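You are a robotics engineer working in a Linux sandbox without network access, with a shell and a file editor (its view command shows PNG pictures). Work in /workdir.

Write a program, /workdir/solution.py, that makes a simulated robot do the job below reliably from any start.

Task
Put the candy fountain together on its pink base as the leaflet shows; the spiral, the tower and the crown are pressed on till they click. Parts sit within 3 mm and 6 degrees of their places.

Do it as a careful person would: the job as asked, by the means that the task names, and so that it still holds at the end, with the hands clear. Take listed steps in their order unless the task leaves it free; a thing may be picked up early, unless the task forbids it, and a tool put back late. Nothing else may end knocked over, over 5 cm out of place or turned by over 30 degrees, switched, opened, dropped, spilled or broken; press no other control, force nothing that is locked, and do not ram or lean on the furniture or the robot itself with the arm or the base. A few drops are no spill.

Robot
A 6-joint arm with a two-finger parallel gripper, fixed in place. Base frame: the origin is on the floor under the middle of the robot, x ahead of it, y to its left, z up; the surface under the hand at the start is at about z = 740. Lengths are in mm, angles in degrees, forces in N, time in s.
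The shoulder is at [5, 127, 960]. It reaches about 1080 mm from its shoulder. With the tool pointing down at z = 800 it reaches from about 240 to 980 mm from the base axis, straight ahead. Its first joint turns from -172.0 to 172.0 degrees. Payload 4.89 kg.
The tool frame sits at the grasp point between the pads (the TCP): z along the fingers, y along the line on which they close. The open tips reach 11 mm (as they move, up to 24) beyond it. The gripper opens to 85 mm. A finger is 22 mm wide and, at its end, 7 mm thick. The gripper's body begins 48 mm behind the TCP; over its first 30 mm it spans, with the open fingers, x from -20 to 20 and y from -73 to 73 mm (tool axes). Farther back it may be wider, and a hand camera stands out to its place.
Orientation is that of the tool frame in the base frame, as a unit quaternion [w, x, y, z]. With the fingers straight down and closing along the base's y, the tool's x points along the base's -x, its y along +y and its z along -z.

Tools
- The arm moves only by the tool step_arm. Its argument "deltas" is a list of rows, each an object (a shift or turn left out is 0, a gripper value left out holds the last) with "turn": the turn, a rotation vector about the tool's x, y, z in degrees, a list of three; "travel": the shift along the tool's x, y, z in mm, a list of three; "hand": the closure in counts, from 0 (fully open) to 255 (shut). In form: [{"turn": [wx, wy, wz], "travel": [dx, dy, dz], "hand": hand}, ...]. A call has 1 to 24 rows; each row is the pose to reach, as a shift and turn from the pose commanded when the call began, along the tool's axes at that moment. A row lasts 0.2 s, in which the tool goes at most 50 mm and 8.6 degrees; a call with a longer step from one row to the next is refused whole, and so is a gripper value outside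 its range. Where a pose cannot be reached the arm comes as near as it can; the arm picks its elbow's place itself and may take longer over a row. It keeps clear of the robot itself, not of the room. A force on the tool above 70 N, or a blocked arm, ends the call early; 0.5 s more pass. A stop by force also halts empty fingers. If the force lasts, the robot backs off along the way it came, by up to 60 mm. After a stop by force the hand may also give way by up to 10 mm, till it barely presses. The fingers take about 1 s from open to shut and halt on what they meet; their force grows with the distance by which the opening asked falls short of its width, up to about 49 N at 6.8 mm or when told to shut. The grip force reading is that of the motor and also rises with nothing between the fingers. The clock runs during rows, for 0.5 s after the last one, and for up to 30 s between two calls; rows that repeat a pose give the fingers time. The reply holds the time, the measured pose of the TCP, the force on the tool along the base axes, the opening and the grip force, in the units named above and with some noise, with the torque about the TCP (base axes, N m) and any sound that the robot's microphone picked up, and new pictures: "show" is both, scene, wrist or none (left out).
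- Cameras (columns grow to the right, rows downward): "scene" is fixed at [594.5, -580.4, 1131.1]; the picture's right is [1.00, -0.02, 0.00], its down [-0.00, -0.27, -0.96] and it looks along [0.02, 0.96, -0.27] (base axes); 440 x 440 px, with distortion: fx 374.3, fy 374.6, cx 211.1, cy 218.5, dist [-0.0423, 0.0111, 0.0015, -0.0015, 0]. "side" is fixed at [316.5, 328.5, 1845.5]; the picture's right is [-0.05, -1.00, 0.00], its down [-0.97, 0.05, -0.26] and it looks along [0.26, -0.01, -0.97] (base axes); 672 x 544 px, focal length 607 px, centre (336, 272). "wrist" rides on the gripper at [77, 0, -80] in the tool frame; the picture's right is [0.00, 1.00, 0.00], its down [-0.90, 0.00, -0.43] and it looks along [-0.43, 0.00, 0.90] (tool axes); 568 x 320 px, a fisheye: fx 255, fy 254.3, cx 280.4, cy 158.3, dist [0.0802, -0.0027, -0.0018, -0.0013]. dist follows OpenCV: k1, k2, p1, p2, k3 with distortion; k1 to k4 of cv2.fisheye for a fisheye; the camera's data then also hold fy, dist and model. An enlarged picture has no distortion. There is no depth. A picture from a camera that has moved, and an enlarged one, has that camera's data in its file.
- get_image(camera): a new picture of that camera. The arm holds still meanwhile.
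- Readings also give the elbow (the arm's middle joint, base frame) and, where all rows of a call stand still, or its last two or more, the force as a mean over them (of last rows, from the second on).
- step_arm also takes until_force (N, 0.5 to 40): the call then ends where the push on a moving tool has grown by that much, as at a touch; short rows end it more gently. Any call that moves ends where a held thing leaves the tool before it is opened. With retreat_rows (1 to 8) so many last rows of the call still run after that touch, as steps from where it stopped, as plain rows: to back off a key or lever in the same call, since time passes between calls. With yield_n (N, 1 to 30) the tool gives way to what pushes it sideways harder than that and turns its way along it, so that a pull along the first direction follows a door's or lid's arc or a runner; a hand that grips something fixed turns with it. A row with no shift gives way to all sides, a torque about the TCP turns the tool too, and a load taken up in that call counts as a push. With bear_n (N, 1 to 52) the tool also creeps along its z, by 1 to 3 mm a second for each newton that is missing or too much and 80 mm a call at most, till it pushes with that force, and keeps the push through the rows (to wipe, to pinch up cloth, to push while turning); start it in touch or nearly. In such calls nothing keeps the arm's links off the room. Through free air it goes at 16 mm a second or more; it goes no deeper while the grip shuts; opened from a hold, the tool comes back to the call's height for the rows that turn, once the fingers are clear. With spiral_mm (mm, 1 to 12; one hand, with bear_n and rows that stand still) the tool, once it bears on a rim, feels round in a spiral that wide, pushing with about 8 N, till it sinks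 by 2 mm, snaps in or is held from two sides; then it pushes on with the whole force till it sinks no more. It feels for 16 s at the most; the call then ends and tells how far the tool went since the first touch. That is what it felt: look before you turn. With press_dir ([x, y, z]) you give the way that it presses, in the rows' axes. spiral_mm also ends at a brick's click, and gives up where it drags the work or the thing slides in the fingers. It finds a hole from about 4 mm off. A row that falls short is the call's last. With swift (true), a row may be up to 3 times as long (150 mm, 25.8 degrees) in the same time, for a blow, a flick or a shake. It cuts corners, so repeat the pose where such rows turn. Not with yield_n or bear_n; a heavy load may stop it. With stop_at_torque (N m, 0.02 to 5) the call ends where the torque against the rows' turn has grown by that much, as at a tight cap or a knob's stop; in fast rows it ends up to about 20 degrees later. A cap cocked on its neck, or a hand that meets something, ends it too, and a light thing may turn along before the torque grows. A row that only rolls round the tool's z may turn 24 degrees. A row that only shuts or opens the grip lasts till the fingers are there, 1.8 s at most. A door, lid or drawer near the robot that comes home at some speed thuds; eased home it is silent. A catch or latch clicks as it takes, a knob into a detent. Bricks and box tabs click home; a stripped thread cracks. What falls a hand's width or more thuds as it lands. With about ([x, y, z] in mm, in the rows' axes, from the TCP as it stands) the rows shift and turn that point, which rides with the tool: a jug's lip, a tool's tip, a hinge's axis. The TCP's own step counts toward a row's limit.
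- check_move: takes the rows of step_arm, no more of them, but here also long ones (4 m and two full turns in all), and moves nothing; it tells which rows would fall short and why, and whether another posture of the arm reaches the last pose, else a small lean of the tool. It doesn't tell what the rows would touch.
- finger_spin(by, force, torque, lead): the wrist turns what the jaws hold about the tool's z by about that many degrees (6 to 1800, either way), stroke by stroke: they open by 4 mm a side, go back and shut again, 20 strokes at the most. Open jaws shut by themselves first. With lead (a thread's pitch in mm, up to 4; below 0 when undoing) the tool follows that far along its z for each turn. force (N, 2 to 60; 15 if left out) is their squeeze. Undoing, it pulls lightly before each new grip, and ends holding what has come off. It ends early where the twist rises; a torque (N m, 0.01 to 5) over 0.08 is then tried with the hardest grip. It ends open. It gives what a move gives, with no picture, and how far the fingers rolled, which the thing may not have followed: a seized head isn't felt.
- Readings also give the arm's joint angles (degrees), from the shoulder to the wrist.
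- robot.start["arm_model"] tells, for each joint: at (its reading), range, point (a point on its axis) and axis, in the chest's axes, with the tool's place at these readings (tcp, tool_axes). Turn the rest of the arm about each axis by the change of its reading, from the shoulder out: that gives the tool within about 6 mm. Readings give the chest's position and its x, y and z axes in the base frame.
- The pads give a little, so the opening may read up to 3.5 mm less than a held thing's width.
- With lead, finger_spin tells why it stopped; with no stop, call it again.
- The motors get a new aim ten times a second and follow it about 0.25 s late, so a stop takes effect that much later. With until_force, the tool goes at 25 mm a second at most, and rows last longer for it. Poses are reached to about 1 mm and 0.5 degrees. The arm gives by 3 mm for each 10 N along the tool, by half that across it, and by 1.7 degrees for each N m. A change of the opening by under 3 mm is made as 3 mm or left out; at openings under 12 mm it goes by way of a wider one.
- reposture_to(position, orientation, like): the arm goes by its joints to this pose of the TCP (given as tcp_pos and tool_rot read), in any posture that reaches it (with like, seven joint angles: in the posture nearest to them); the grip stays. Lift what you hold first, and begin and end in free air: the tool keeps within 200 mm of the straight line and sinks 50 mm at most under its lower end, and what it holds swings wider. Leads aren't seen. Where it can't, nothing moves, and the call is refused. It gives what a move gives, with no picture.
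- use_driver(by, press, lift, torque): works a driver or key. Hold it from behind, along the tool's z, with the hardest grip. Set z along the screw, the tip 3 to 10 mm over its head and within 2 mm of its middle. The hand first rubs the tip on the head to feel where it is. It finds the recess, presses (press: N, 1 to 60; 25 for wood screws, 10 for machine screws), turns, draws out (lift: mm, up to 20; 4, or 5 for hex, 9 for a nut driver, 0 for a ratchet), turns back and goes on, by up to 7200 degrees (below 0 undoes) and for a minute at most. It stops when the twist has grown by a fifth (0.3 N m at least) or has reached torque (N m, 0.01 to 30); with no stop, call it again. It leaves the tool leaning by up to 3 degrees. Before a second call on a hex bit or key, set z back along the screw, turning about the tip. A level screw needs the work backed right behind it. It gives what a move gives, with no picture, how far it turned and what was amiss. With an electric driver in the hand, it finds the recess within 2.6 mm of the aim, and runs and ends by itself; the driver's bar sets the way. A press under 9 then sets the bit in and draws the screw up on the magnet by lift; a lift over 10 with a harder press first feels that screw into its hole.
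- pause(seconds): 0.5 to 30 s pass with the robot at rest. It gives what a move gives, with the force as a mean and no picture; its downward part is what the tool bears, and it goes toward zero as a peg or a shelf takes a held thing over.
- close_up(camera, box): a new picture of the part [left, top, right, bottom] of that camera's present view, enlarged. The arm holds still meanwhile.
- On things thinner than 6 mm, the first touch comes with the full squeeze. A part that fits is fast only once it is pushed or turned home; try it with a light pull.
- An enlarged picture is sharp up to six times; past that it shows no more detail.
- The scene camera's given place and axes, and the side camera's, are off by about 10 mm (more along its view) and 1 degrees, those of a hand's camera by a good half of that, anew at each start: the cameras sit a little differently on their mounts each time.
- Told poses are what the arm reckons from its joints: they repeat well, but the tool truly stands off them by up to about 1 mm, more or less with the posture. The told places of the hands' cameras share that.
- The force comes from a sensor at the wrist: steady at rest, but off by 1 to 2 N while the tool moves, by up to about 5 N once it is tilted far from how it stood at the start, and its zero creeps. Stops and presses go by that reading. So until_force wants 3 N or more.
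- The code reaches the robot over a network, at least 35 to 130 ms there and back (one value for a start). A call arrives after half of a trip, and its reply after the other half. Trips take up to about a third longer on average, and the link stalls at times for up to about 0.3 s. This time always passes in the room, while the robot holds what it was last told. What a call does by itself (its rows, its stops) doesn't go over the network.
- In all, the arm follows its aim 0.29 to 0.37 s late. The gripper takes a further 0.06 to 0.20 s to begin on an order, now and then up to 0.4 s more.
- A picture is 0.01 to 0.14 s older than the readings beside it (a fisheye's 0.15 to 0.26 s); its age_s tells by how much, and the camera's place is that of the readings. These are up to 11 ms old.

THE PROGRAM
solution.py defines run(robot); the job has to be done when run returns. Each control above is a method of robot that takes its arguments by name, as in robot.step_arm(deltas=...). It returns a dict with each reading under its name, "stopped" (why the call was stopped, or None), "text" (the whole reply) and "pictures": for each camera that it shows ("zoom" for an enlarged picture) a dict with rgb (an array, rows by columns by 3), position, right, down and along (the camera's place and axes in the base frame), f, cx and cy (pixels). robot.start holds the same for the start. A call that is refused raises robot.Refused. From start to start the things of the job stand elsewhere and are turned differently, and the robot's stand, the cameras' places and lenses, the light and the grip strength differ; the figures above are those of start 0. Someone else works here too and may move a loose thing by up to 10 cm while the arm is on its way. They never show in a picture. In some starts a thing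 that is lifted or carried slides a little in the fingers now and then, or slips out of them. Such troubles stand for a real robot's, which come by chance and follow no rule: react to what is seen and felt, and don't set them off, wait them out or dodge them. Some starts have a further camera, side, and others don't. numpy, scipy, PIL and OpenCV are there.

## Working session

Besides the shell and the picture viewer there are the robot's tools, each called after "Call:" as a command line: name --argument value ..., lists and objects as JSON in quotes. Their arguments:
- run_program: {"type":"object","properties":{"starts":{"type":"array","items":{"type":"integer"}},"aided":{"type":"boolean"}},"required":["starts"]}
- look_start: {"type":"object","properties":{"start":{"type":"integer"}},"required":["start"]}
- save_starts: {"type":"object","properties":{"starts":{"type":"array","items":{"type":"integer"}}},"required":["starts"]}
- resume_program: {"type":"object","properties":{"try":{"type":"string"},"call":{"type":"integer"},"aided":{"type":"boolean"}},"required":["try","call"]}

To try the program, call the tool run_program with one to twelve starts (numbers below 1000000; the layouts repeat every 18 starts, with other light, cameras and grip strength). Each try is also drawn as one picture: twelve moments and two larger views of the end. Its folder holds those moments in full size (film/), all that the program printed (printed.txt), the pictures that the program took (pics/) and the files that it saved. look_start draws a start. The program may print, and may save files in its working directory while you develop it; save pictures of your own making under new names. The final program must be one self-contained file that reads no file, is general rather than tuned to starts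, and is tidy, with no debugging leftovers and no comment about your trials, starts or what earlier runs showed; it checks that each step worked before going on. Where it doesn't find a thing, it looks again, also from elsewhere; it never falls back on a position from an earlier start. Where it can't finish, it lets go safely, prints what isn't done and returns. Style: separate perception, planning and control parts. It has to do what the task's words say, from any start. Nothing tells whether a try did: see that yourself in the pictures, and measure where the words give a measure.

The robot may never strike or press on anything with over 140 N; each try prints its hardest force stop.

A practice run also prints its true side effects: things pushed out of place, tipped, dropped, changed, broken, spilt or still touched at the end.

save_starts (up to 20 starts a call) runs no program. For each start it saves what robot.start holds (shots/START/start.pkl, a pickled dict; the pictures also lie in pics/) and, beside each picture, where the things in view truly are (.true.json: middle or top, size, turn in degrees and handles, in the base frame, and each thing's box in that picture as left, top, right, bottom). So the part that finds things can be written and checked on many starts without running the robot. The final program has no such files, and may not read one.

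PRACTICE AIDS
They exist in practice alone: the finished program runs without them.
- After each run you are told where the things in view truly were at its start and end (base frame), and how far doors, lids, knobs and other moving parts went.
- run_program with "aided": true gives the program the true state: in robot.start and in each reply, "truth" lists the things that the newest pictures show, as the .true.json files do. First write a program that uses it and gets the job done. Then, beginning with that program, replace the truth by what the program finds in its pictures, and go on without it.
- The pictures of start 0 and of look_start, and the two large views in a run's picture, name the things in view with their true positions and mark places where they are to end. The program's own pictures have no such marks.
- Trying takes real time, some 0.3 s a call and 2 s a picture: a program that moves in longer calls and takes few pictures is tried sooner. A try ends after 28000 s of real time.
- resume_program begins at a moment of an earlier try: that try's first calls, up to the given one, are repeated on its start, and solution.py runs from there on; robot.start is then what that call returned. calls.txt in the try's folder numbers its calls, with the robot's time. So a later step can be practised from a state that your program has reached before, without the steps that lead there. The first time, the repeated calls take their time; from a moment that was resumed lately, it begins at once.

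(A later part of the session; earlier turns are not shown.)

```bash
cd /workdir && cat src/e_kinematics.py src/f_planning.py
```

```text
# ======================================================================================
# Planning: the arm's postures and the room that it needs
# ======================================================================================

ARM_AXIS = np.array([60.0, 0.0, 960.0])     # where the first joint's axis meets the shoulder's
UPPER_ARM, FOREARM, SIDE_STEP, WRIST_STEP, HAND_LENGTH = 425.0, 392.0, 134.0, 100.0, 242.0
LONGEST_REACH = 810.0                       # shoulder to wrist, with the elbow still a little bent
Posture = namedtuple("Posture", "angles ease elbow wrist_1 wrist_2 wrist_3")


def outward(point):
    """The level direction from the robot to a point."""
    return unit((point - ARM_AXIS) * [1, 1, 0])


def tool_down(yaw):
    """Fingers straight down, with the camera looking toward this heading."""
    return np.column_stack([-heading(yaw), heading(yaw + 90), -UP])


def posture_for(tool):
    """How the arm stands for a pose of the tool.

    The angles are the first joint's, the wrist's pitch in the arm's plane and the last two joints'.
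    ease is the least that is left to any limit, in mm or degrees: below 0 the pose is not to be used.
    """
    wrist_3 = tool.at(-HAND_LENGTH)
    span = max(level_distance(wrist_3, ARM_AXIS), SIDE_STEP)
    waist = azimuth(wrist_3 - ARM_AXIS) - np.degrees(np.arcsin(SIDE_STEP / span))
    ahead, left = heading([waist, waist + 90])
    pitch = np.degrees(np.arctan2(-tool.axis @ ahead, -tool.axis[2]))
    hinge = np.cos(np.radians(pitch)) * ahead - np.sin(np.radians(pitch)) * UP
    bend = angle_between(tool.axis, left)
    roll = np.degrees(np.arctan2(tool.R[:, 1] @ hinge, -tool.R[:, 0] @ hinge))
    wrist_2 = wrist_3 - WRIST_STEP * hinge
    wrist_1 = wrist_2 - SIDE_STEP * left
    out, rise = (wrist_1 - ARM_AXIS) @ ahead, (wrist_1 - ARM_AXIS)[2]
    reach = np.hypot(out, rise)
    spread = np.arccos(np.clip((reach ** 2 + UPPER_ARM ** 2 - FOREARM ** 2) / (2 * reach * UPPER_ARM), -1, 1))
    slope = np.arctan2(rise, out) + spread
    elbow = ARM_AXIS + UPPER_ARM * (np.cos(slope) * ahead + np.sin(slope) * UP)
    off_body = UPPER_ARM * np.cos(slope) + np.interp(abs(waist), [30, 65], [210, 80])
    ease = min(LONGEST_REACH - reach, reach - 200, out - 100, off_body, 165 - abs(waist), pitch + 105, 55 - pitch,
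               62 - abs(bend - 90), 170 - abs(roll))
    return Posture(np.array([waist, pitch, bend, roll]), ease, elbow, wrist_1, wrist_2, wrist_3)


def orientation_for(angles):
    """The tool's axes at a posture's angles."""
    waist, pitch, bend, roll = angles
    return turn(UP, waist) @ turn(Y, pitch) @ turn(X, 90 - bend) @ tool_down(-roll)


@lru_cache(maxsize=None)
def hand_balls(opening):
    """The hand and its camera as balls (x, y, z, radius) in the tool's frame."""
    balls = [(0, 0, -115, 42), (0, 0, -145, 42), (0, 0, -175, 44), (0, 0, -205, 46), (83, 0, -92, 23),
             (58, 0, -104, 18), (-45, 0, -93, 22), (-45, 0, -113, 22)]
    for low, high in finger_boxes(opening):
        corners = lattice(*(np.linspace(a, b, int(np.ceil((b - a) / 14)) + 1) for a, b in zip(low, high)))
        balls += [(*corner, 0.0) for corner in corners]
    return np.array(balls, float)


def arm_balls(posture):
    """The arm's links as balls in the base frame."""
    elbow, wrist_1, wrist_2, wrist_3 = posture[2:]
    left = (wrist_2 - wrist_1) / SIDE_STEP
    links = [(wrist_3, wrist_2, 54, 3), (wrist_2 - 45 * left, wrist_1, 58, 3), (wrist_1, elbow, 48, 8),
             (elbow, elbow + 140 * left, 72, 3)]
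    return np.vstack([np.linspace([*a, radius], [*b, radius], count) for a, b, radius, count in links])


# ======================================================================================
# Planning: ways through the room, and poses for looking, gripping and setting down
# ======================================================================================

COMFORT = 25.0      # the gap that free moves try to keep from things
GRID = 25.0         # the spacing of the poses on a route
LIFT = 40.0         # how far a part is lifted off the table
INLAND = 200.0      # how far from the table's edges a load is best kept
Load = namedtuple("Load", "shape grip width")               # grip: the part's frame in the tool's
Grasp = namedtuple("Grasp", "tool hold pitch")
Clearance = namedtuple("Clearance", "ease gap low")         # to the arm's limits, to things and to the table


class Room:
    """What the arm has to keep clear of: the table, blocks for walls and clutter, and the parts."""

    def __init__(self):
        self.table, self.top, self.blocks, self.parts = TABLE_HEIGHT, None, [], {}

    def brink(self, points):
        """By how much points are nearer to the table's edges than a load should be."""
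        return np.maximum(self.top.distance(points) + INLAND, 0.0)

    def hazard(self, shape, pose):
        """How bad it would be if a load fell from a pose: near the table's edges, or on other parts."""
        middle = pose.at(shape.height / 2)
        beneath = sum(level_distance(middle, place.at(other.height / 2)) < shape.radius + other.radius
                      for other, place in self.parts.items())
        return self.brink(middle[None])[0] / 40.0 + 3.0 * beneath

    def without(self, *shapes):
        return {shape: pose for shape, pose in self.parts.items() if shape not in shapes}

    def clearance(self, tool, opening, load=None, apart=()):
        """How free the arm, the hand and its load stand at a pose; some parts may be left out of account."""
        posture = posture_for(tool)
        balls = np.vstack([placed_hand(tool, opening, load), arm_balls(posture)])
        gaps = [(block.distance(balls[:, :3]) - balls[:, 3]).min() for block in self.blocks]
        gaps += [gap_to(shape, pose, balls) for shape, pose in self.without(*apart).items()]
        return Clearance(posture.ease, min(gaps, default=np.inf), (balls[:, 2] - balls[:, 3]).min() - self.table)


def placed_hand(tool, opening, load=None):
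    """The hand and its load as balls in the base frame."""
    balls = hand_balls(round(opening))
    if load:
        balls = np.vstack([balls, np.pad(load.grip.points(load.shape.bulk), ((0, 0), (0, 1)))])
    return np.column_stack([tool.points(balls[:, :3]), balls[:, 3]])


def gap_to(shape, pose, balls):
    """The least room between some balls and a part."""
    near = balls[np.linalg.norm(balls[:, :3] - pose.at(shape.height / 2), axis=1) - balls[:, 3] < shape.size + 70]
    return (shape.distance(pose.local(near[:, :3])) - near[:, 3]).min(initial=np.inf)


def cheapest_path(first, last, neighbours, toll, estimate):
    """A greedy best-first search.  A node's toll is only worked out once the search comes to it."""
    frontier, parents = [(0.0, 0.0, first, first, True)], {}
    while frontier and last not in parents and len(parents) < 4000:
        _, cost, node, parent, paid = heapq.heappop(frontier)
        if node in parents:
            continue
        if paid:
            parents[node] = parent
            for other in neighbours(node):
                heapq.heappush(frontier, (cost + 1 + 2 * estimate(other), cost + 1, other, node, False))
        elif np.isfinite(toll(node)):
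            heapq.heappush(frontier, (cost + toll(node) + 2 * estimate(node), cost + toll(node), node, parent, True))
    if last not in parents:
        raise Setback("there is no free way for the arm")
    path = [last]
    while path[-1] != first:
        path.append(parents[path[-1]])
    return path[::-1]


def route(room, start, goal, opening, load=None):
    """Poses that lead clear of everything to a goal.  A node is a stage of the straight way, and a detour."""
    angles = np.array([posture_for(end).angles for end in (start, goal)])
    climb = round((goal.p[2] - start.p[2]) / GRID)
    way = goal.p - start.p - climb * GRID * UP
    stages = int(max(np.linalg.norm(way) / GRID, np.abs(angles[1] - angles[0]).max() / 10.0)) + 1
    last = (stages, 0, 0, climb)
    ends = [room.clearance(end, opening, load) for end in (start, goal)]
    least = np.minimum(np.min(ends, axis=0) - 1.0, (0.0, 6.0, 20.0))
    cruise = LIFT - 10.0 if load else 140.0
    sidesteps = [(0, 0, 0), *map(tuple, np.vstack([np.eye(3), -np.eye(3)]).astype(int).tolist())]

    def frame(node):
        share = node[0] / stages
        return Frame(start.p + share * way + GRID * np.array(node[1:]),
                     orientation_for(angles[0] + share * (angles[1] - angles[0])))

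    @lru_cache(maxsize=None)
    def toll(node):
        free = room.clearance(frame(node), opening, load)
        if (np.array(free) < least).any():
            return np.inf
        if node[:3] in ((0, 0, 0), (stages, 0, 0)):
            return (min(COMFORT, max(ends[node[0] > 0].gap, 2.0)) / max(free.gap, 2.0)) ** 4
        hazard = room.hazard(load.shape, frame(node) @ load.grip) if load else 0.0
        return (COMFORT / max(free.gap, 2.0)) ** 4 + max(cruise - free.low, 0.0) / 15.0 + hazard

    def neighbours(node):
        stage, x, y, z = node
        return [(stage + on, x + dx, y + dy, z + dz) for on in (0, 1) for dx, dy, dz in sidesteps
                if stage + on <= stages]

    path = cheapest_path((0, 0, 0, 0), last, neighbours, toll, lambda node: np.abs(np.subtract(node, last)).sum())
    return [frame(node) for node in path[1:-1]] + [goal]


def staging(room, start, goal, opening, load):
    """The free pose nearest to a goal on the level way to it, so that a load is only raised at the last."""
    for share in np.linspace(1.0, 0.0, 40):
        frame = Frame(start.p + share * (goal.p - start.p) * [1, 1, 0], goal.R)
        free = room.clearance(frame, opening, load)
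        if free.ease > 3 and free.gap > 1.5 * COMFORT and free.low > 20:
            return frame
    return start


def viewpoint(room, camera, target, distance, elevation, yaw, opening):
    """A free pose from which the camera looks at a point about as asked; yaw counts from the robot's outward."""
    changes = lattice([0, 50, 100, 170, 250], range(-40, 21, 10), range(-90, 91, 15))
    others = {shape: pose for shape, pose in room.parts.items() if level_distance(pose.p, target) > shape.size}
    for farther, higher, further_round in changes[np.argsort(np.abs(changes) @ [0.2, 1.0, 0.35], kind="stable")]:
        tilt = elevation + higher - 90 + angle_between(camera.axis, UP)
        axes = tool_down(azimuth(outward(target)) + yaw + further_round) @ turn(Y, tilt)
        eye = target - (distance + farther) * axes @ camera.axis
        tool = Frame(eye - axes @ camera.p, axes)
        if elevation + higher < 25 or posture_for(tool).ease < 8:
            continue
        free, sight = room.clearance(tool, opening), np.linspace(eye, target + 5 * UP, 30)
        if (free.gap > 1.2 * COMFORT and free.low > 60
                and all(shape.distance(pose.local(sight)).min() > 8 for shape, pose in others.items())):
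            return tool
    raise Setback("a place can't be looked at from anywhere")


def hand_on(pose, hold, spin, pitch, table):
    """The tool's pose for a hold on a part.  At pitch 0 the hand comes along the part's axis, from its top."""
    lean = abs(np.sin(np.radians(pitch)))
    axes = pose.R @ tool_down(spin) @ turn(Y, pitch)
    across = unit(axes[:, 2] - (axes[:, 2] @ pose.axis) * pose.axis)
    tips = pose.at(hold.low + 11 * lean) + min(10.0, 25 * lean) * across
    lowest = tips[2] - np.abs(axes[2, :2]) @ [11, hold.width / 2 + hold.play + 7.5]
    back = max(table + 1.5 - lowest, 0.0) / max(-axes[2, 2], 0.1)
    return Frame(tips - (back + tip_reach(hold.width)) * axes[:, 2], axes)


def contact_length(pose, hold, tool):
    """Along how much of a hold's band the pads would lie."""
    line = tool.local(pose.p + np.linspace(*hold.band, 20)[:, None] * pose.axis)
    depth = tip_reach(hold.width) - line[:, 2]
    return float(np.mean((np.abs(line[:, 0]) < 10.5) & (depth > 0.5) & (depth < 36)) * np.ptp(hold.band))


def approach_to(tool):
    """The pose from which the hand goes straight in to a grasp, and to which it draws back."""
    return Frame(tool.at(-55.0 - 30.0 * np.hypot(*tool.axis[:2])), tool.R)


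def regrasps_left(step, hold, pitch):
    """How often a part held so has to be set down before it can go on the fountain."""
    if hold is step.holds[0] and abs(pitch) <= step.steepest:
        return 0
    return 1 if abs(pitch) <= 45 else 2


def plan_grasp(room, step, pose, most_regrasps=2, carriers=(), failed=()):
    """The best way to take a part where it is, or None.

    The fingers may come close to the parts that carry it.  A way that has failed twice isn't tried again.
    """
    close = {**{shape: room.parts[shape] for shape in carriers}, step.shape: pose}
    if pose.tilt > 20:
        pose = Frame(pose.p, turn(UP, azimuth(pose.axis)) @ turn(Y, pose.tilt))
    for regrasps in range(most_regrasps + 1):
        options = []
        for hold, pitch, spin in product(step.holds, range(-135, 136, 15), range(0, 360, 10)):
            if regrasps_left(step, hold, pitch) != regrasps or abs(abs(pitch) - pose.tilt) > 55:
                continue
            tool = hand_on(pose, hold, spin, pitch, room.table)
            posture, contact = posture_for(tool), contact_length(pose, hold, tool)
            slant = 180 - tool.tilt
            if (posture.ease < 0 or slant > 55 or abs(tool.R[2, 1]) > 0.4
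                    or contact < min(4.0, 0.6 * np.ptp(hold.band))):
                continue
            failures = sum(np.linalg.norm(rotation_between(tool.R, other.R)) < 14 for other in failed)
            opening = hold.width + 2 * hold.play
            poses = tool, approach_to(tool), tool.shifted(LIFT * UP)
            ease, gap, low = np.min([room.clearance(each, opening, apart=close) for each in poses], axis=0)
            hand = placed_hand(Frame(tool.at(-3.0), tool.R), opening)
            own_gap = min(gap_to(*part, hand) for part in close.items())
            shut_gap = gap_to(step.shape, pose, placed_hand(tool, hold.width + 3))
            if ease > 0 and gap > 4 and low > 0.5 and own_gap > 0.4 and shut_gap > -0.3 and failures < 2:
                merit = (2 * min(gap, 20) + 8 * min(own_gap, 4) + min(ease, 12) + min(contact, 10)
                         - 0.1 * abs(posture.angles[3]) - 0.5 * slant - 60 * abs(tool.R[2, 1]) - 15 * failures)
                options.append((merit, Grasp(tool, hold, pitch)))
        if options:
            return max(options, key=lambda option: option[0])[1]
    return None


def carried_along(tool, hold, old, new):
    """A grasp's pose, corrected for a resting part's newly measured pose."""
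    middle = np.mean(hold.band)
    yaw = azimuth(new.axis) - azimuth(old.axis) if 20 < old.tilt < 160 else 0.0
    return tool.turned(turn(UP, yaw), old.at(middle)).shifted(new.at(middle) - old.at(middle))


def plan_set_down(room, places, step, tool, opening, load):
    """The tool's pose for setting a load down close by, upright if the grip allows, so that it is easier to take."""
    held = tool @ load.grip
    upright = angle_between(load.grip.axis, -UP) < 52
    rest = min(step.shape.rests, key=lambda pose: abs(pose.tilt - (0 if upright else held.tilt)))
    attitude = turn(UP, -azimuth(held.axis)) @ held.R
    rest = Frame(rest.p, swing(attitude[:, 2], rest.axis) @ attitude)
    radii = np.linalg.norm((places - ARM_AXIS)[:, :2], axis=1)
    costs = np.linalg.norm((places - held.at(step.shape.height / 2))[:, :2], axis=1)
    costs += 3 * np.maximum(np.abs(radii - 600) - 170, 0) + 3 * room.brink(places)
    for place in places[np.argsort(costs)[:250]] * [1, 1, 0] + room.table * UP:
        options = []
        for yaw in range(0, 360, 20):
            pose = Frame(place, turn(UP, yaw)) @ rest
            goal = pose @ load.grip.inverse
            poses = goal, approach_to(goal), goal.shifted(LIFT * UP)
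            if min(posture_for(each).ease for each in poses) > 8:
                if min(room.clearance(each, opening + 16, load).gap for each in poses) > 1.2 * COMFORT:
                    change = np.abs(posture_for(goal).angles - posture_for(tool).angles) @ [0, 2, 2, 1]
                    options.append((change, pose, goal))
        for _, pose, goal in sorted(options, key=lambda option: option[0])[:6]:
            if plan_grasp(room, step, pose, 0 if upright else 1):
                return goal
    raise Setback(f"there is no place to set the {step.shape.name} down")


def best_turn(room, goal, axis_point, rise, tool, opening, apart):
    """A pose of the tool turned round an upright axis till it is free, also higher up, and easy to come to."""
    options = []
    for yaw in range(0, 360, 15):
        turned = goal.turned(turn(UP, yaw), axis_point)
        ease, gap, _ = np.min([room.clearance(turned.shifted(lift * UP), opening, apart=apart)
                               for lift in (0, rise)], axis=0)
        angles = posture_for(turned).angles
        if ease > 0 and gap > 4:
            effort = abs(angles[3] - posture_for(tool).angles[3]) + abs(angles[3]) + abs(angles[2] - 90)
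            options.append((effort - 8 * min(gap, 30) - 4 * min(ease, 15), turned))
    if not options:
        raise Setback("there is no room for the hand over the fountain")
    return min(options, key=lambda option: option[0])[1]
```

```bash
cd /workdir && cat src/g_control.py
```

```text
# ======================================================================================
# Control
# ======================================================================================

TOUCH = 4.0     # the force that counts as a touch
NUDGE = 8.0     # the force under which a chamfer leads a part in
GIVE = 0.35     # how far the arm gives for each N
WIDE = 85.0     # the widest opening


class Arm:
    """The robot's arm, gripper and hand camera."""

    def __init__(self, robot):
        self.robot = robot
        self.mount = np.zeros(6)
        self.clicks = 0
        self.note(robot.start)
        self.lens = robot.get_image(camera="wrist")["pictures"]["wrist"]
        axes = np.column_stack([self.lens[k] for k in ("right", "down", "along")])
        self.camera = self.tool.inverse @ Frame(np.asarray(self.lens["position"], float), axes)

    def note(self, reply):
        w, x, y, z = reply["tool_rot"]
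        self.tool = Frame(np.array(reply["tcp_pos"], float), Rotation.from_quat([x, y, z, w]).as_matrix())
        self.opening = float(reply["opening"])
        self.force = np.array(reply["wrist_force"], float)
        heard = [line for line in reply["text"].splitlines() if line.startswith("heard")]
        self.clicks += any("snap" in line or "click" in line for line in heard)

    def send(self, rows, **options):
        """Runs some rows.  Tells whether they ended early, which only rows that feel their way may do."""
        try:
            reply = self.robot.step_arm(deltas=rows, **options)
        except self.robot.Refused as refusal:
            raise Setback(f"a move was refused: {refusal}") from refusal
        self.note(reply)
        if "left the tool" in (reply["stopped"] or ""):
            raise Slip("it slipped out of the fingers")
        if reply["stopped"] and not options:
            raise Setback(reply["stopped"])
        if "out of reach" in reply["text"]:
            raise Setback("the arm fell short of a pose")
        return bool(reply["stopped"])

    def row(self, frame):
        return {"travel": self.tool.local(frame.p).tolist(), "turn": rotation_between(self.tool.R, frame.R).tolist()}

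    def follow(self, legs, **options):
        """Goes along straight legs, each a pose and the mm a row to it, and comes to rest."""
        path = [self.tool]
        for goal, stride in legs:
            path += steps_between(path[-1], goal, stride)
        path = path[1:] + path[-1:]
        return any(self.send([self.row(frame) for frame in path[k:k + 24]], **options)
                   for k in range(0, len(path), 24))

    def go(self, frames, stride=40.0):
        self.follow([(frame, stride) for frame in frames])

    def feel(self, legs, force=TOUCH):
        """Goes along legs till the tool touches something.  Tells whether it did."""
        return self.follow(legs, until_force=force)

    def bear_down(self, force, **options):
        self.send([{}] * 10, bear_n=force, press_dir=(-self.tool.R[2]).tolist(), **options)

    def relax(self, unloaded):
        """Eases off till the upward force is about what it was with the tool unloaded."""
        for _ in range(3):
            if self.force[2] - unloaded > 3.5:
                self.send([{"travel": (GIVE * (self.force[2] - unloaded) * self.tool.R[2]).tolist()}] * 2)

    def set_opening(self, width):
        self.send([{"hand": int(round(np.clip(255 * (1 - width / WIDE), 0, 255)))}])

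    def wide_view(self):
        return View(self.robot.get_image(camera="wrist")["pictures"]["wrist"], self.mount, self.tool, self.opening)

    def view_of(self, centre, radius):
        """A picture of a ball in space, enlarged as far as that fits."""
        sight = self.tool.local(centre) - self.camera.p
        first = unit(np.cross(sight, Y))
        rim = heading(np.arange(0, 360, 30))[:, :2] @ np.array([first, np.cross(unit(sight), first)])
        uv = pixels((sight + radius * rim) @ self.camera.R, self.lens)
        size = np.array(self.lens["rgb"].shape[1::-1])
        side = max(np.ptp(uv, axis=0).max(), 56.0)
        if side > 1.15 * size.min():
            return self.wide_view()
        side = int(min(side, size.min()))
        left, top = np.clip((uv.min(axis=0) + uv.max(axis=0) - side) / 2, 0, size - side).astype(int).tolist()
        reply = self.robot.close_up(camera="wrist", box=[left, top, left + side, top + side])
        return View(reply["pictures"]["zoom"], self.mount, self.tool, self.opening)


def steps_between(start, end, stride):
    """The poses on the straight line from one pose to another, at most a stride and a row's turn apart."""
    twist = rotation_between(start.R, end.R)
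    count = int(np.ceil(max(np.linalg.norm(end.p - start.p) / stride, np.linalg.norm(twist) / 6.5, 1e-3)))
    return [Frame(start.p + share * (end.p - start.p),
                  start.R @ Rotation.from_rotvec(share * twist, degrees=True).as_matrix())
            for share in np.arange(1, count + 1) / count]


class Worker:
    """The arm in its room: it travels, looks, and takes up and lets go of parts."""

    def __init__(self, robot):
        self.arm, self.room, self.load = Arm(robot), Room(), None

    @property
    def held(self):
        """The pose of the part in the fingers."""
        return self.arm.tool @ self.load.grip

    def travel(self, goal):
        self.arm.go(route(self.room, self.arm.tool, goal, self.arm.opening, self.load))

    def face(self, target, distance, elevation=65.0, yaw=0.0):
        """Points the camera at a place, with the fingers out of its way."""
        self.travel(viewpoint(self.room, self.arm.camera, target, distance, elevation, yaw, WIDE))
        if self.arm.opening < WIDE - 3:
            self.arm.set_opening(WIDE)

    def view_of_part(self, shape, pose, margin=8.0):
        return self.arm.view_of(pose.at(shape.height / 2), shape.size + margin)

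    def grip(self, shape, hold, tool, lift):
        """From about the approach pose, goes in round a part, shuts the fingers on it and lifts it."""
        arm, back = self.arm, approach_to(tool)
        if np.linalg.norm(rotation_between(arm.tool.R, tool.R)) < 0.7:
            tool = Frame(tool.at(tip_reach(hold.width)) - tip_reach(hold.width) * arm.tool.axis, arm.tool.R)
        if arm.feel([(Frame(back.at(10.0), tool.R), 5.0), (Frame(tool.at(-16.0), tool.R), 5.0), (tool, 2.5)]):
            if np.linalg.norm(arm.tool.p - tool.p) > 3.5:
                arm.go([back], 10.0)
                raise Setback("the fingers met something on their way to it")
        for _ in range(2):
            with suppress(Slip):        # a soft part that springs back between the pads is told as lost
                arm.set_opening(hold.ask)
        if not -4.5 < arm.opening - hold.width < 2.5:
            arm.set_opening(hold.width + 2 * hold.play)
            arm.go([back], 10.0)
            raise Setback("the fingers didn't close on it")
        grip = arm.tool.inverse @ self.room.parts.pop(shape)
        self.load = Load(shape, grip.shifted(-grip.at(np.mean(hold.band))[1] * Y), arm.opening)
        arm.go([arm.tool.shifted(lift * UP)], 10.0)

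    def check_grip(self):
        """Looks how the load sits in the fingers now.  Tells whether it shows there."""
        shape, grip, width = self.load
        if self.arm.opening < width - 3.5:
            return False
        fit = fit_held(self.view_of_part(shape, self.held), shape, grip, self.room.parts)
        if fit.match > LIKELY:
            self.load = Load(shape, self.arm.tool.inverse @ fit.pose, width)
        return fit.match > LIKELY

    def still_holds(self):
        """Whether the load shows in the fingers just where it was."""
        before = self.held.p
        return self.check_grip() and np.linalg.norm(self.held.p - before) < 4.0

    def let_go(self, play):
        self.room.parts[self.load.shape] = self.held
        self.load = None
        self.arm.set_opening(self.arm.opening + 2 * play)

    def set_down(self, step, places, doubt):
        """Puts the load down on a free part of the table.  It may touch so much higher than expected."""
        arm, shape = self.arm, step.shape
        goal = plan_set_down(self.room, places, step, arm.tool, arm.opening, self.load)
        self.travel(goal.shifted(25.0 * UP))
        if not self.check_grip() and arm.opening < self.load.width - 3.5:
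            raise Slip("it is gone from the fingers")
        rest = at_rest(shape, goal @ self.load.grip, self.room.table)
        rest = rest.shifted((self.room.table - rest.points(shape.bulk)[:, 2].min()) * UP)
        goal = rest @ self.load.grip.inverse
        arm.feel([(goal.shifted(10.0 * UP), 4.0), (goal.shifted(-3.0 * UP), 1.5)])
        if arm.tool.p[2] > goal.p[2] + doubt:
            self.room.blocks.append(block_round(rest.at(shape.height / 2), 20.0))
            arm.go([goal.shifted(LIFT * UP)], 10.0)
            raise Setback("something is in its way on the table")
        self.let_go(7.0)
        arm.go([approach_to(arm.tool)], 10.0)
```

```bash
cd /workdir && cat src/h_job.py
```

```text
# ======================================================================================
# The job
# ======================================================================================

SHAPES = (BASE, BASIN, LARGE, MEDIUM, SMALL, TOWER, CROWN, SPIRAL, GUIDE, SEAL)     # as they are looked for
CALIBRATION_VIEWS = ((280, 65, 120), (270, 65, 70), (230, 80, 10), (380, 70, 30), (230, 55, 0), (250, 45, -35),
                     (270, 65, -70), (280, 65, -120))       # distance, elevation and yaw
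ACTIONS = 16        # the most that is done for one step of the leaflet, with all that is tried again
HOVER = 12.0        # how far over the fountain's top a part is lined up


class Scout:
    """Finds the parts on the table and keeps the room up to date."""

    def __init__(self, worker):
        self.worker, self.arm, self.room = worker, worker.arm, worker.room
        self.palette = self.map = self.places = None
        self.views = []         # those on the map while the survey lasts
        self.depth = 12.0       # how far the camera's place may be off along its view
        self.yaws = cycle((55, -55, 0))

    def survey(self):
        """Maps the table, calibrates the camera at the fountain's base and finds the parts."""
        if not self.map:
            self.look_round()
        self.look_over()
        self.search([BASE])
        self.locate(BASE)
        self.calibrate()
        self.search(SHAPES)
        self.search_anew(SHAPES)
        self.room.blocks = self.map.obstacles(self.room.parts)
        self.places = self.map.open_places(self.room.parts)

    def look_round(self):
        """Begins the map from where the hand starts."""
        start, views = self.arm.tool, []
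        for yaw in (-65, 0, 65):
            self.worker.travel(Frame(start.p, tool_down(azimuth(outward(start.p)) + yaw)))
            views.append(self.arm.wide_view())
        self.palette = Palette(views)
        self.map = TableMap(self.palette)
        self.add_to_map(views)

    def look_over(self, yaw=0.0):
        """Adds views from high over the table to the map."""
        cells = self.map.cells[self.map.outline()]
        middle = azimuth(outward(cells[np.linalg.norm(cells - ARM_AXIS, axis=1) < 1000].mean(axis=0)))
        for side in (25, 0, -25):
            with suppress(Setback):
                self.worker.face(ARM_AXIS * [1, 1, 0] + 760 * heading(middle + side) + self.room.table * UP, 520, 65, yaw)
                self.add_to_map([self.arm.wide_view()])

    def add_to_map(self, views):
        """Adds views to the map.  The obstacles follow it only while the survey lasts."""
        for view in views:
            self.map.add(view)
        if self.places is None:
            self.views += views
            self.room.top, self.room.blocks = self.map.top(), self.map.obstacles(self.room.parts)

    def calibrate(self):
        """Measures the camera's mount and the table's height at the base, and draws the map anew."""
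        base, views = Frame(self.room.parts[BASE].p, np.eye(3)), []
        for outlook in CALIBRATION_VIEWS:
            with suppress(Setback):
                self.worker.face(base.at(60), *outlook)
                views.append(self.arm.view_of(base.at(60), 85))
        mount, base, misses = calibrate(views, BASE, base)
        if len(misses) < 6 or np.median(misses) > 0.6:
            raise Setback("the views of the base don't agree")
        self.arm.mount, self.room.table, self.room.parts[BASE], self.depth = mount, base.p[2], base, 0.0
        views, self.views, self.map = self.views, [], TableMap(self.palette)
        for view in views:
            view.remount(mount)
        self.add_to_map(views)

    def missing(self, shapes):
        return [shape for shape in shapes if shape not in self.room.parts]

    def search(self, shapes, yaw=0.0, usual_only=True):
        """Looks closely at what the map can't account for, till these parts are found."""
        visited = []
        while (missing := self.missing(shapes)) and len(visited) < 6 + 2 * len(shapes):
            place = self.map.next_blob(self.room.parts, visited, min(shape.radius for shape in missing) ** 2)
            if place is None:
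                return
            visited.append(place)
            with suppress(Setback):
                self.scan(place, missing, yaw, usual_only)

    def search_anew(self, shapes):
        """Searches the table afresh and from another side for those of some parts that are missing."""
        if self.missing(shapes):
            yaw = next(self.yaws)
            self.map.forget()
            self.look_over(yaw / 2)
            self.search(self.missing(shapes), yaw, usual_only=False)

    def scan(self, place, shapes, yaw=0.0, usual_only=False):
        """Looks for some parts round a place on the table."""
        place = place * [1, 1, 0] + self.room.table * UP
        self.worker.face(place, 300, 65, yaw)
        view = self.arm.view_of(place + 15 * UP, 150)
        self.add_to_map([view])
        masks = self.palette.masks(view)
        for shape in shapes:
            fit = spot(view, masks, shape, ways_to_rest(shape, usual_only), place, self.depth, self.others(shape))
            if fit:
                self.confirm(shape, fit.pose, 2.0)

    def others(self, shape):
        return self.room.without(shape, *[PEG] * (shape is SPIRAL))

    def confirm(self, shape, guess, reach):
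        """Fits a part on the table in a picture from where the hand is.  Tells whether it is about as guessed."""
        view = self.worker.view_of_part(shape, guess, reach + 8.0)
        fit = fit_resting(view, shape, guess, reach, self.depth, self.others(shape))
        if not stands_there(view, self.palette.masks(view), shape, fit, self.others(shape)):
            return False
        self.room.parts[shape] = fit.pose
        if shape is SPIRAL and fit.pose.tilt < 20 and fit.pose.p[2] > self.room.table + 3:
            self.room.parts[PEG] = Frame(fit.pose.p * [1, 1, 0] + self.room.table * UP, np.eye(3))
        return True

    def in_sight(self, shape):
        """Whether the other parts leave the camera a view of a part."""
        points, eye = self.room.parts[shape].points(shape.bulk), self.arm.tool.points(self.arm.camera.p)
        return all(other.hides(pose.local(points), pose.local(eye)).mean() < 0.3
                   for other, pose in self.others(shape).items())

    def still_there(self, shape):
        return self.confirm(shape, at_rest(shape, self.room.parts[shape], self.room.table), 6.0)

    def locate(self, shape):
        """Makes sure where a part is on the table: where it was last, round there, or anywhere."""
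        if shape in self.room.parts:
            place = self.room.parts[shape].at(shape.height / 2)
            self.worker.face(place, 210 + 1.2 * shape.size)
            if not self.still_there(shape):
                del self.room.parts[shape]
                self.scan(place, [shape])
        self.search_anew([shape])
        if shape not in self.room.parts:
            raise Setback(f"the {shape.name} wasn't found")
        if shape is BASIN and self.room.parts[BASIN].tilt < 20:
            pose = self.room.parts[BASIN]
            self.room.parts[BASIN] = pose.spun(pin_spin(self.arm.view_of(pose.at(10), 45), BASIN, pose))


class Fountain:
    """What is built so far: where it stands, and how the next part sits on it."""

    def __init__(self, worker, scout):
        self.worker, self.arm, self.room, self.scout = worker, worker.arm, worker.room, scout
        self.built = [BASE]

    @property
    def top(self):
        """The height of its highest point."""
        return max(self.room.parts[shape].at(shape.height)[2] for shape in self.built)

    def seat(self, step):
        """The pose of a part once it is home."""
        foot = [*self.room.parts[step.host].p[:2], self.room.parts[BASE].p[2] + step.seat]
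        return Frame(np.array(foot), np.eye(3))

    def under(self, point):
        """Whether a point is over the fountain."""
        return level_distance(point, self.room.parts[BASE].p) < 70

    def add(self, step):
        """Counts a part that is home as built.  Only the basin has play enough to sit off its host's axis."""
        pose = self.room.parts[step.shape]
        foot = pose.p if step.shape is BASIN else self.seat(step).p
        self.room.parts[step.shape] = Frame(foot, swing(pose.axis, UP) @ pose.R)
        self.built.append(step.shape)

    def refit(self, reach):
        """Fits the fountain in a picture from where the hand is.  Tells whether it shows as expected."""
        group = {shape: self.room.parts[shape] for shape in self.built}
        others = self.room.without(*self.built)
        if self.worker.load:
            others[self.worker.load.shape] = self.worker.held
        middle = self.room.parts[BASE].at(0.3 * (self.top - self.room.table) + 55)
        group, match, count = fit_group(self.arm.view_of(middle, 95 + reach), group, others, reach)
        if match > LIKELY and count > 40:
            self.room.parts.update(group)
        return match > LIKELY or count <= 40

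    def look_at(self, step):
        """Faces a step's seat, and makes sure where the fountain stands."""
        self.worker.face(self.seat(step).at(step.shape.height / 2), 200 + step.shape.size, 55)
        if not (self.refit(4.0) or self.refit(110.0)):
            raise Setback("the fountain doesn't show as it should")

    def inspect(self, step):
        """Looks where on the fountain's axis a step's part is.  Tells whether it is there."""
        self.look_at(step)
        shape, seat, others = step.shape, self.seat(step), self.room.without(step.shape)
        view = self.worker.view_of_part(shape, seat, 12.0)
        fit = fit_seated(view, shape, seat, others)
        if fit.match < SURE or level_distance(fit.pose.at(shape.height / 2), seat.p) > 1.8:
            highest = self.top - seat.p[2] + 3
            view = self.worker.view_of_part(shape, seat.shifted(highest / 2 * UP), 8 + highest / 2)
            fit = fit_threaded(view, shape, seat, highest, others)
        colour = colour_share(view, self.scout.palette.masks(view), shape, fit.pose, others)[0]
        there = fit.match > LIKELY and colour > 0.5
        if there:
            self.room.parts[shape] = fit.pose
        return there


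class Assembly:
    """Works through the leaflet's steps."""

    def __init__(self, robot):
        self.worker = Worker(robot)
        self.arm, self.room = self.worker.arm, self.worker.room
        self.scout = Scout(self.worker)
        self.fountain = Fountain(self.worker, self.scout)
        self.pressed = set()        # the parts that have clicked, or have had the hardest press
        self.failed = []            # the tool's poses at which the present part couldn't be taken

    def take(self, step):
        """Takes a part up.  Tells whether it can go on the fountain as it is held."""
        shape, pose = step.shape, self.room.parts[step.shape]
        carriers = self.fountain.built if self.fountain.under(pose.p) else []
        grasp = plan_grasp(self.room, step, pose, carriers=carriers, failed=self.failed)
        if not grasp:
            raise Setback("the fingers can't get at it")
        tool, hold = grasp.tool, grasp.hold
        self.failed.append(tool)
        self.arm.set_opening(hold.width + 2 * hold.play)
        self.worker.travel(approach_to(tool))
        if not carriers and self.scout.in_sight(shape):
            if not self.scout.still_there(shape):
                raise Setback("it is no longer where it was")
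            tool = carried_along(tool, hold, pose, self.room.parts[shape])
        self.pressed.discard(shape)
        self.worker.grip(shape, hold, tool, self.fountain.top + HOVER - pose.p[2] if carriers else LIFT)
        self.failed.clear()
        return regrasps_left(step, hold, grasp.pitch) == 0

    def bring_over(self, step):
        """Carries the load low to the fountain's side, and from there up over it."""
        arm, worker, seat = self.arm, self.worker, self.fountain.seat(step)
        rise = self.fountain.top + HOVER - seat.p[2]
        goal = Frame(seat.p, swing(worker.held.axis, UP) @ worker.held.R) @ worker.load.grip.inverse
        goal = best_turn(self.room, goal, seat.p, rise, arm.tool, arm.opening, self.fountain.built).shifted(rise * UP)
        if not self.fountain.under(worker.held.p):
            worker.travel(staging(self.room, arm.tool, goal, arm.opening, worker.load))
        worker.travel(goal)

    def line_up(self, step):
        """Looks at the load and the fountain, and rights the load.  Gives the tool's pose that has it home."""
        arm, worker, throat = self.arm, self.worker, step.shape.throat
        if not worker.check_grip():
            raise Setback("it doesn't show in the fingers as it should")
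        if not self.fountain.refit(4.0):
            raise Setback("the fountain isn't where it was")
        if worker.held.tilt > 0.8:
            arm.go([arm.tool.turned(swing(worker.held.axis, UP), worker.held.at(throat)).shifted(2.0 * UP)], 4.0)
        return arm.tool.shifted(self.fountain.seat(step).at(throat) - worker.held.at(throat))

    def thread(self, step):
        """Lowers the load on the fountain as far as it goes without force."""
        arm = self.arm
        for search in (0, 0, 3, 5):
            goal, unloaded = self.line_up(step), arm.force[2]
            stages = [(arm.tool.p[2] - goal.p[2] - 4.0, 2.0), (step.tight + 5.0, 4.0), (step.tight - 5.0, 1.25),
                      (step.deepest, 2.5)]
            arm.feel([(goal.shifted(height * UP), stride) for height, stride in stages if height <= stages[0][0]], NUDGE)
            if search and arm.tool.p[2] - goal.p[2] > step.let_go:
                arm.bear_down(NUDGE, spiral_mm=search)
                arm.relax(unloaded)
            if arm.tool.p[2] - goal.p[2] <= step.let_go:
                return
            arm.go([arm.tool.shifted(10.0 * UP)], 4.0)
        raise Setback("it doesn't go down on the fountain")

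    def put_on(self, step):
        """Puts the load on the fountain, pushes it as far as the grip allows and lets it go."""
        arm = self.arm
        self.bring_over(step)
        unloaded, clicks = arm.force[2], arm.clicks
        self.thread(step)
        if step.push and arm.clicks == clicks and angle_between(self.worker.load.grip.axis, -UP) < 10:
            arm.bear_down(step.push)
        if arm.clicks > clicks:
            self.pressed.add(step.shape)
        arm.relax(unloaded)
        self.worker.let_go(step.holds[0].play)
        self.draw_up(approach_to(arm.tool))

    def draw_up(self, back):
        """Draws the hand back to a pose and up over the fountain."""
        top = max(pose.at(shape.height)[2] for shape, pose in self.room.parts.items() if self.fountain.under(pose.p))
        self.arm.go([back, back.shifted(max(top + 50 - back.p[2], 0) * UP)], 12.0)

    def press_home(self, step):
        """Presses a part down with the fingertips, harder and harder till it is home."""
        arm, pose, press = self.arm, self.room.parts[step.shape], step.press
        spot_on, reach = pose.at(press.height), tip_reach(press.opening)
        seated = self.fountain.seat(step).p[2] + press.height + reach
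        rise = max(self.fountain.top - spot_on[2], 0) + 20
        tool = best_turn(self.room, Frame(spot_on + reach * UP + press.offset * Y, tool_down(0)), spot_on, rise,
                         arm.tool, press.opening, [*self.fountain.built, step.shape])
        arm.set_opening(press.opening)
        self.worker.travel(tool.shifted(rise * UP))
        tool, clicks = Frame(tool.p, arm.tool.R), arm.clicks
        arm.feel([(tool.shifted((rise - 5.0) * UP), 4.0), (tool.shifted(6.0 * UP), 4.0), (tool.shifted(-4.0 * UP), 1.5)])
        if arm.tool.p[2] > tool.p[2] + 4.0:
            raise Setback("the fingertips met something on their way to it")
        for force in (16, 26, 36, 46, 52):
            arm.bear_down(force)
            if arm.clicks > clicks or arm.tool.p[2] < seated + (-3.0 if step.clicks else 0.8):
                break
        if arm.tool.p[2] < seated - 3.0:
            raise Setback("the fingertips missed it")
        self.pressed.add(step.shape)
        self.room.parts[step.shape] = pose.shifted(min(arm.tool.p[2] - tool.p[2], 0) * UP)
        with suppress(Slip):        # fingertips that leave a part are told as having lost it
            self.draw_up(arm.tool)

    def advance(self, step):
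        """Looks where a step's part is and does what is next for it."""
        shape, fountain = step.shape, self.fountain
        if self.worker.load:
            self.worker.set_down(step, self.scout.places, 6.0)
        if (shape not in self.room.parts or fountain.under(self.room.parts[shape].p)) and fountain.inspect(step):
            pose, seat = self.room.parts[shape], fountain.seat(step)
            centred = level_distance(pose.at(shape.height / 2), seat.p) < 2.5 and pose.tilt < 5
            if centred and abs(pose.p[2] - seat.p[2]) < 2 and (shape in self.pressed or not step.clicks):
                return fountain.add(step)
            if centred and step.press and pose.p[2] - seat.p[2] < step.let_go + 2:
                return self.press_home(step)
        else:
            self.scout.locate(shape)
        if self.take(step):
            self.put_on(step)

    def recover(self, step, setback):
        """Gets the hand free after a setback, and makes sure where the fountain stands."""
        arm, worker, fountain = self.arm, self.worker, self.fountain
        if worker.load and isinstance(setback, Slip) and not worker.still_holds():
            pose = worker.held
            worker.let_go(5.0)
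            if not fountain.under(pose.p):
                self.room.parts[step.shape] = at_rest(step.shape, pose, self.room.table)
        if fountain.under(arm.tool.p):
            foot = worker.held.p[2] if worker.load else arm.tool.p[2] - 40
            arm.go([arm.tool.shifted(max(fountain.top + HOVER - foot, 0) * UP)], 8.0)
        if worker.load:
            worker.set_down(step, self.scout.places, LIFT)
            fountain.look_at(step)

    def prepare(self):
        """Surveys the table.  Tells whether that worked."""
        for _ in range(3):
            try:
                self.scout.survey()
                return True
            except Setback as setback:
                print(f"Survey: {setback}.")
        return False

    def do(self, step):
        """Carries out a step of the leaflet.  Tells whether its part is home."""
        setback = None
        for _ in range(ACTIONS):
            try:
                if setback:
                    self.recover(step, setback)
                setback = None
                self.advance(step)
            except Setback as error:
                print(f"{step.shape.name.capitalize()}: {error}.")
                setback = error
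            if step.shape in self.fountain.built:
                return True
        self.give_up(step, setback)
        return False

    def give_up(self, step, setback):
        """Leaves the hand empty and clear."""
        with suppress(Setback):
            self.recover(step, setback)
        if self.worker.load:
            with suppress(Setback):
                start = self.arm.tool
                self.arm.feel([(start.shifted((self.room.table - start.p[2]) * UP), 2.5)])
                self.worker.let_go(7.0)
                self.arm.go([start.shifted(LIFT * UP)], 10.0)


def run(robot):
    assembly = Assembly(robot)
    left = list(STEPS)
    if assembly.prepare():
        while left and assembly.do(left[0]):
            del left[0]
    if left:
        print("Not done, and not on the fountain:", ", ".join(step.shape.name for step in left))
    else:
        print("The fountain is put together.")
```

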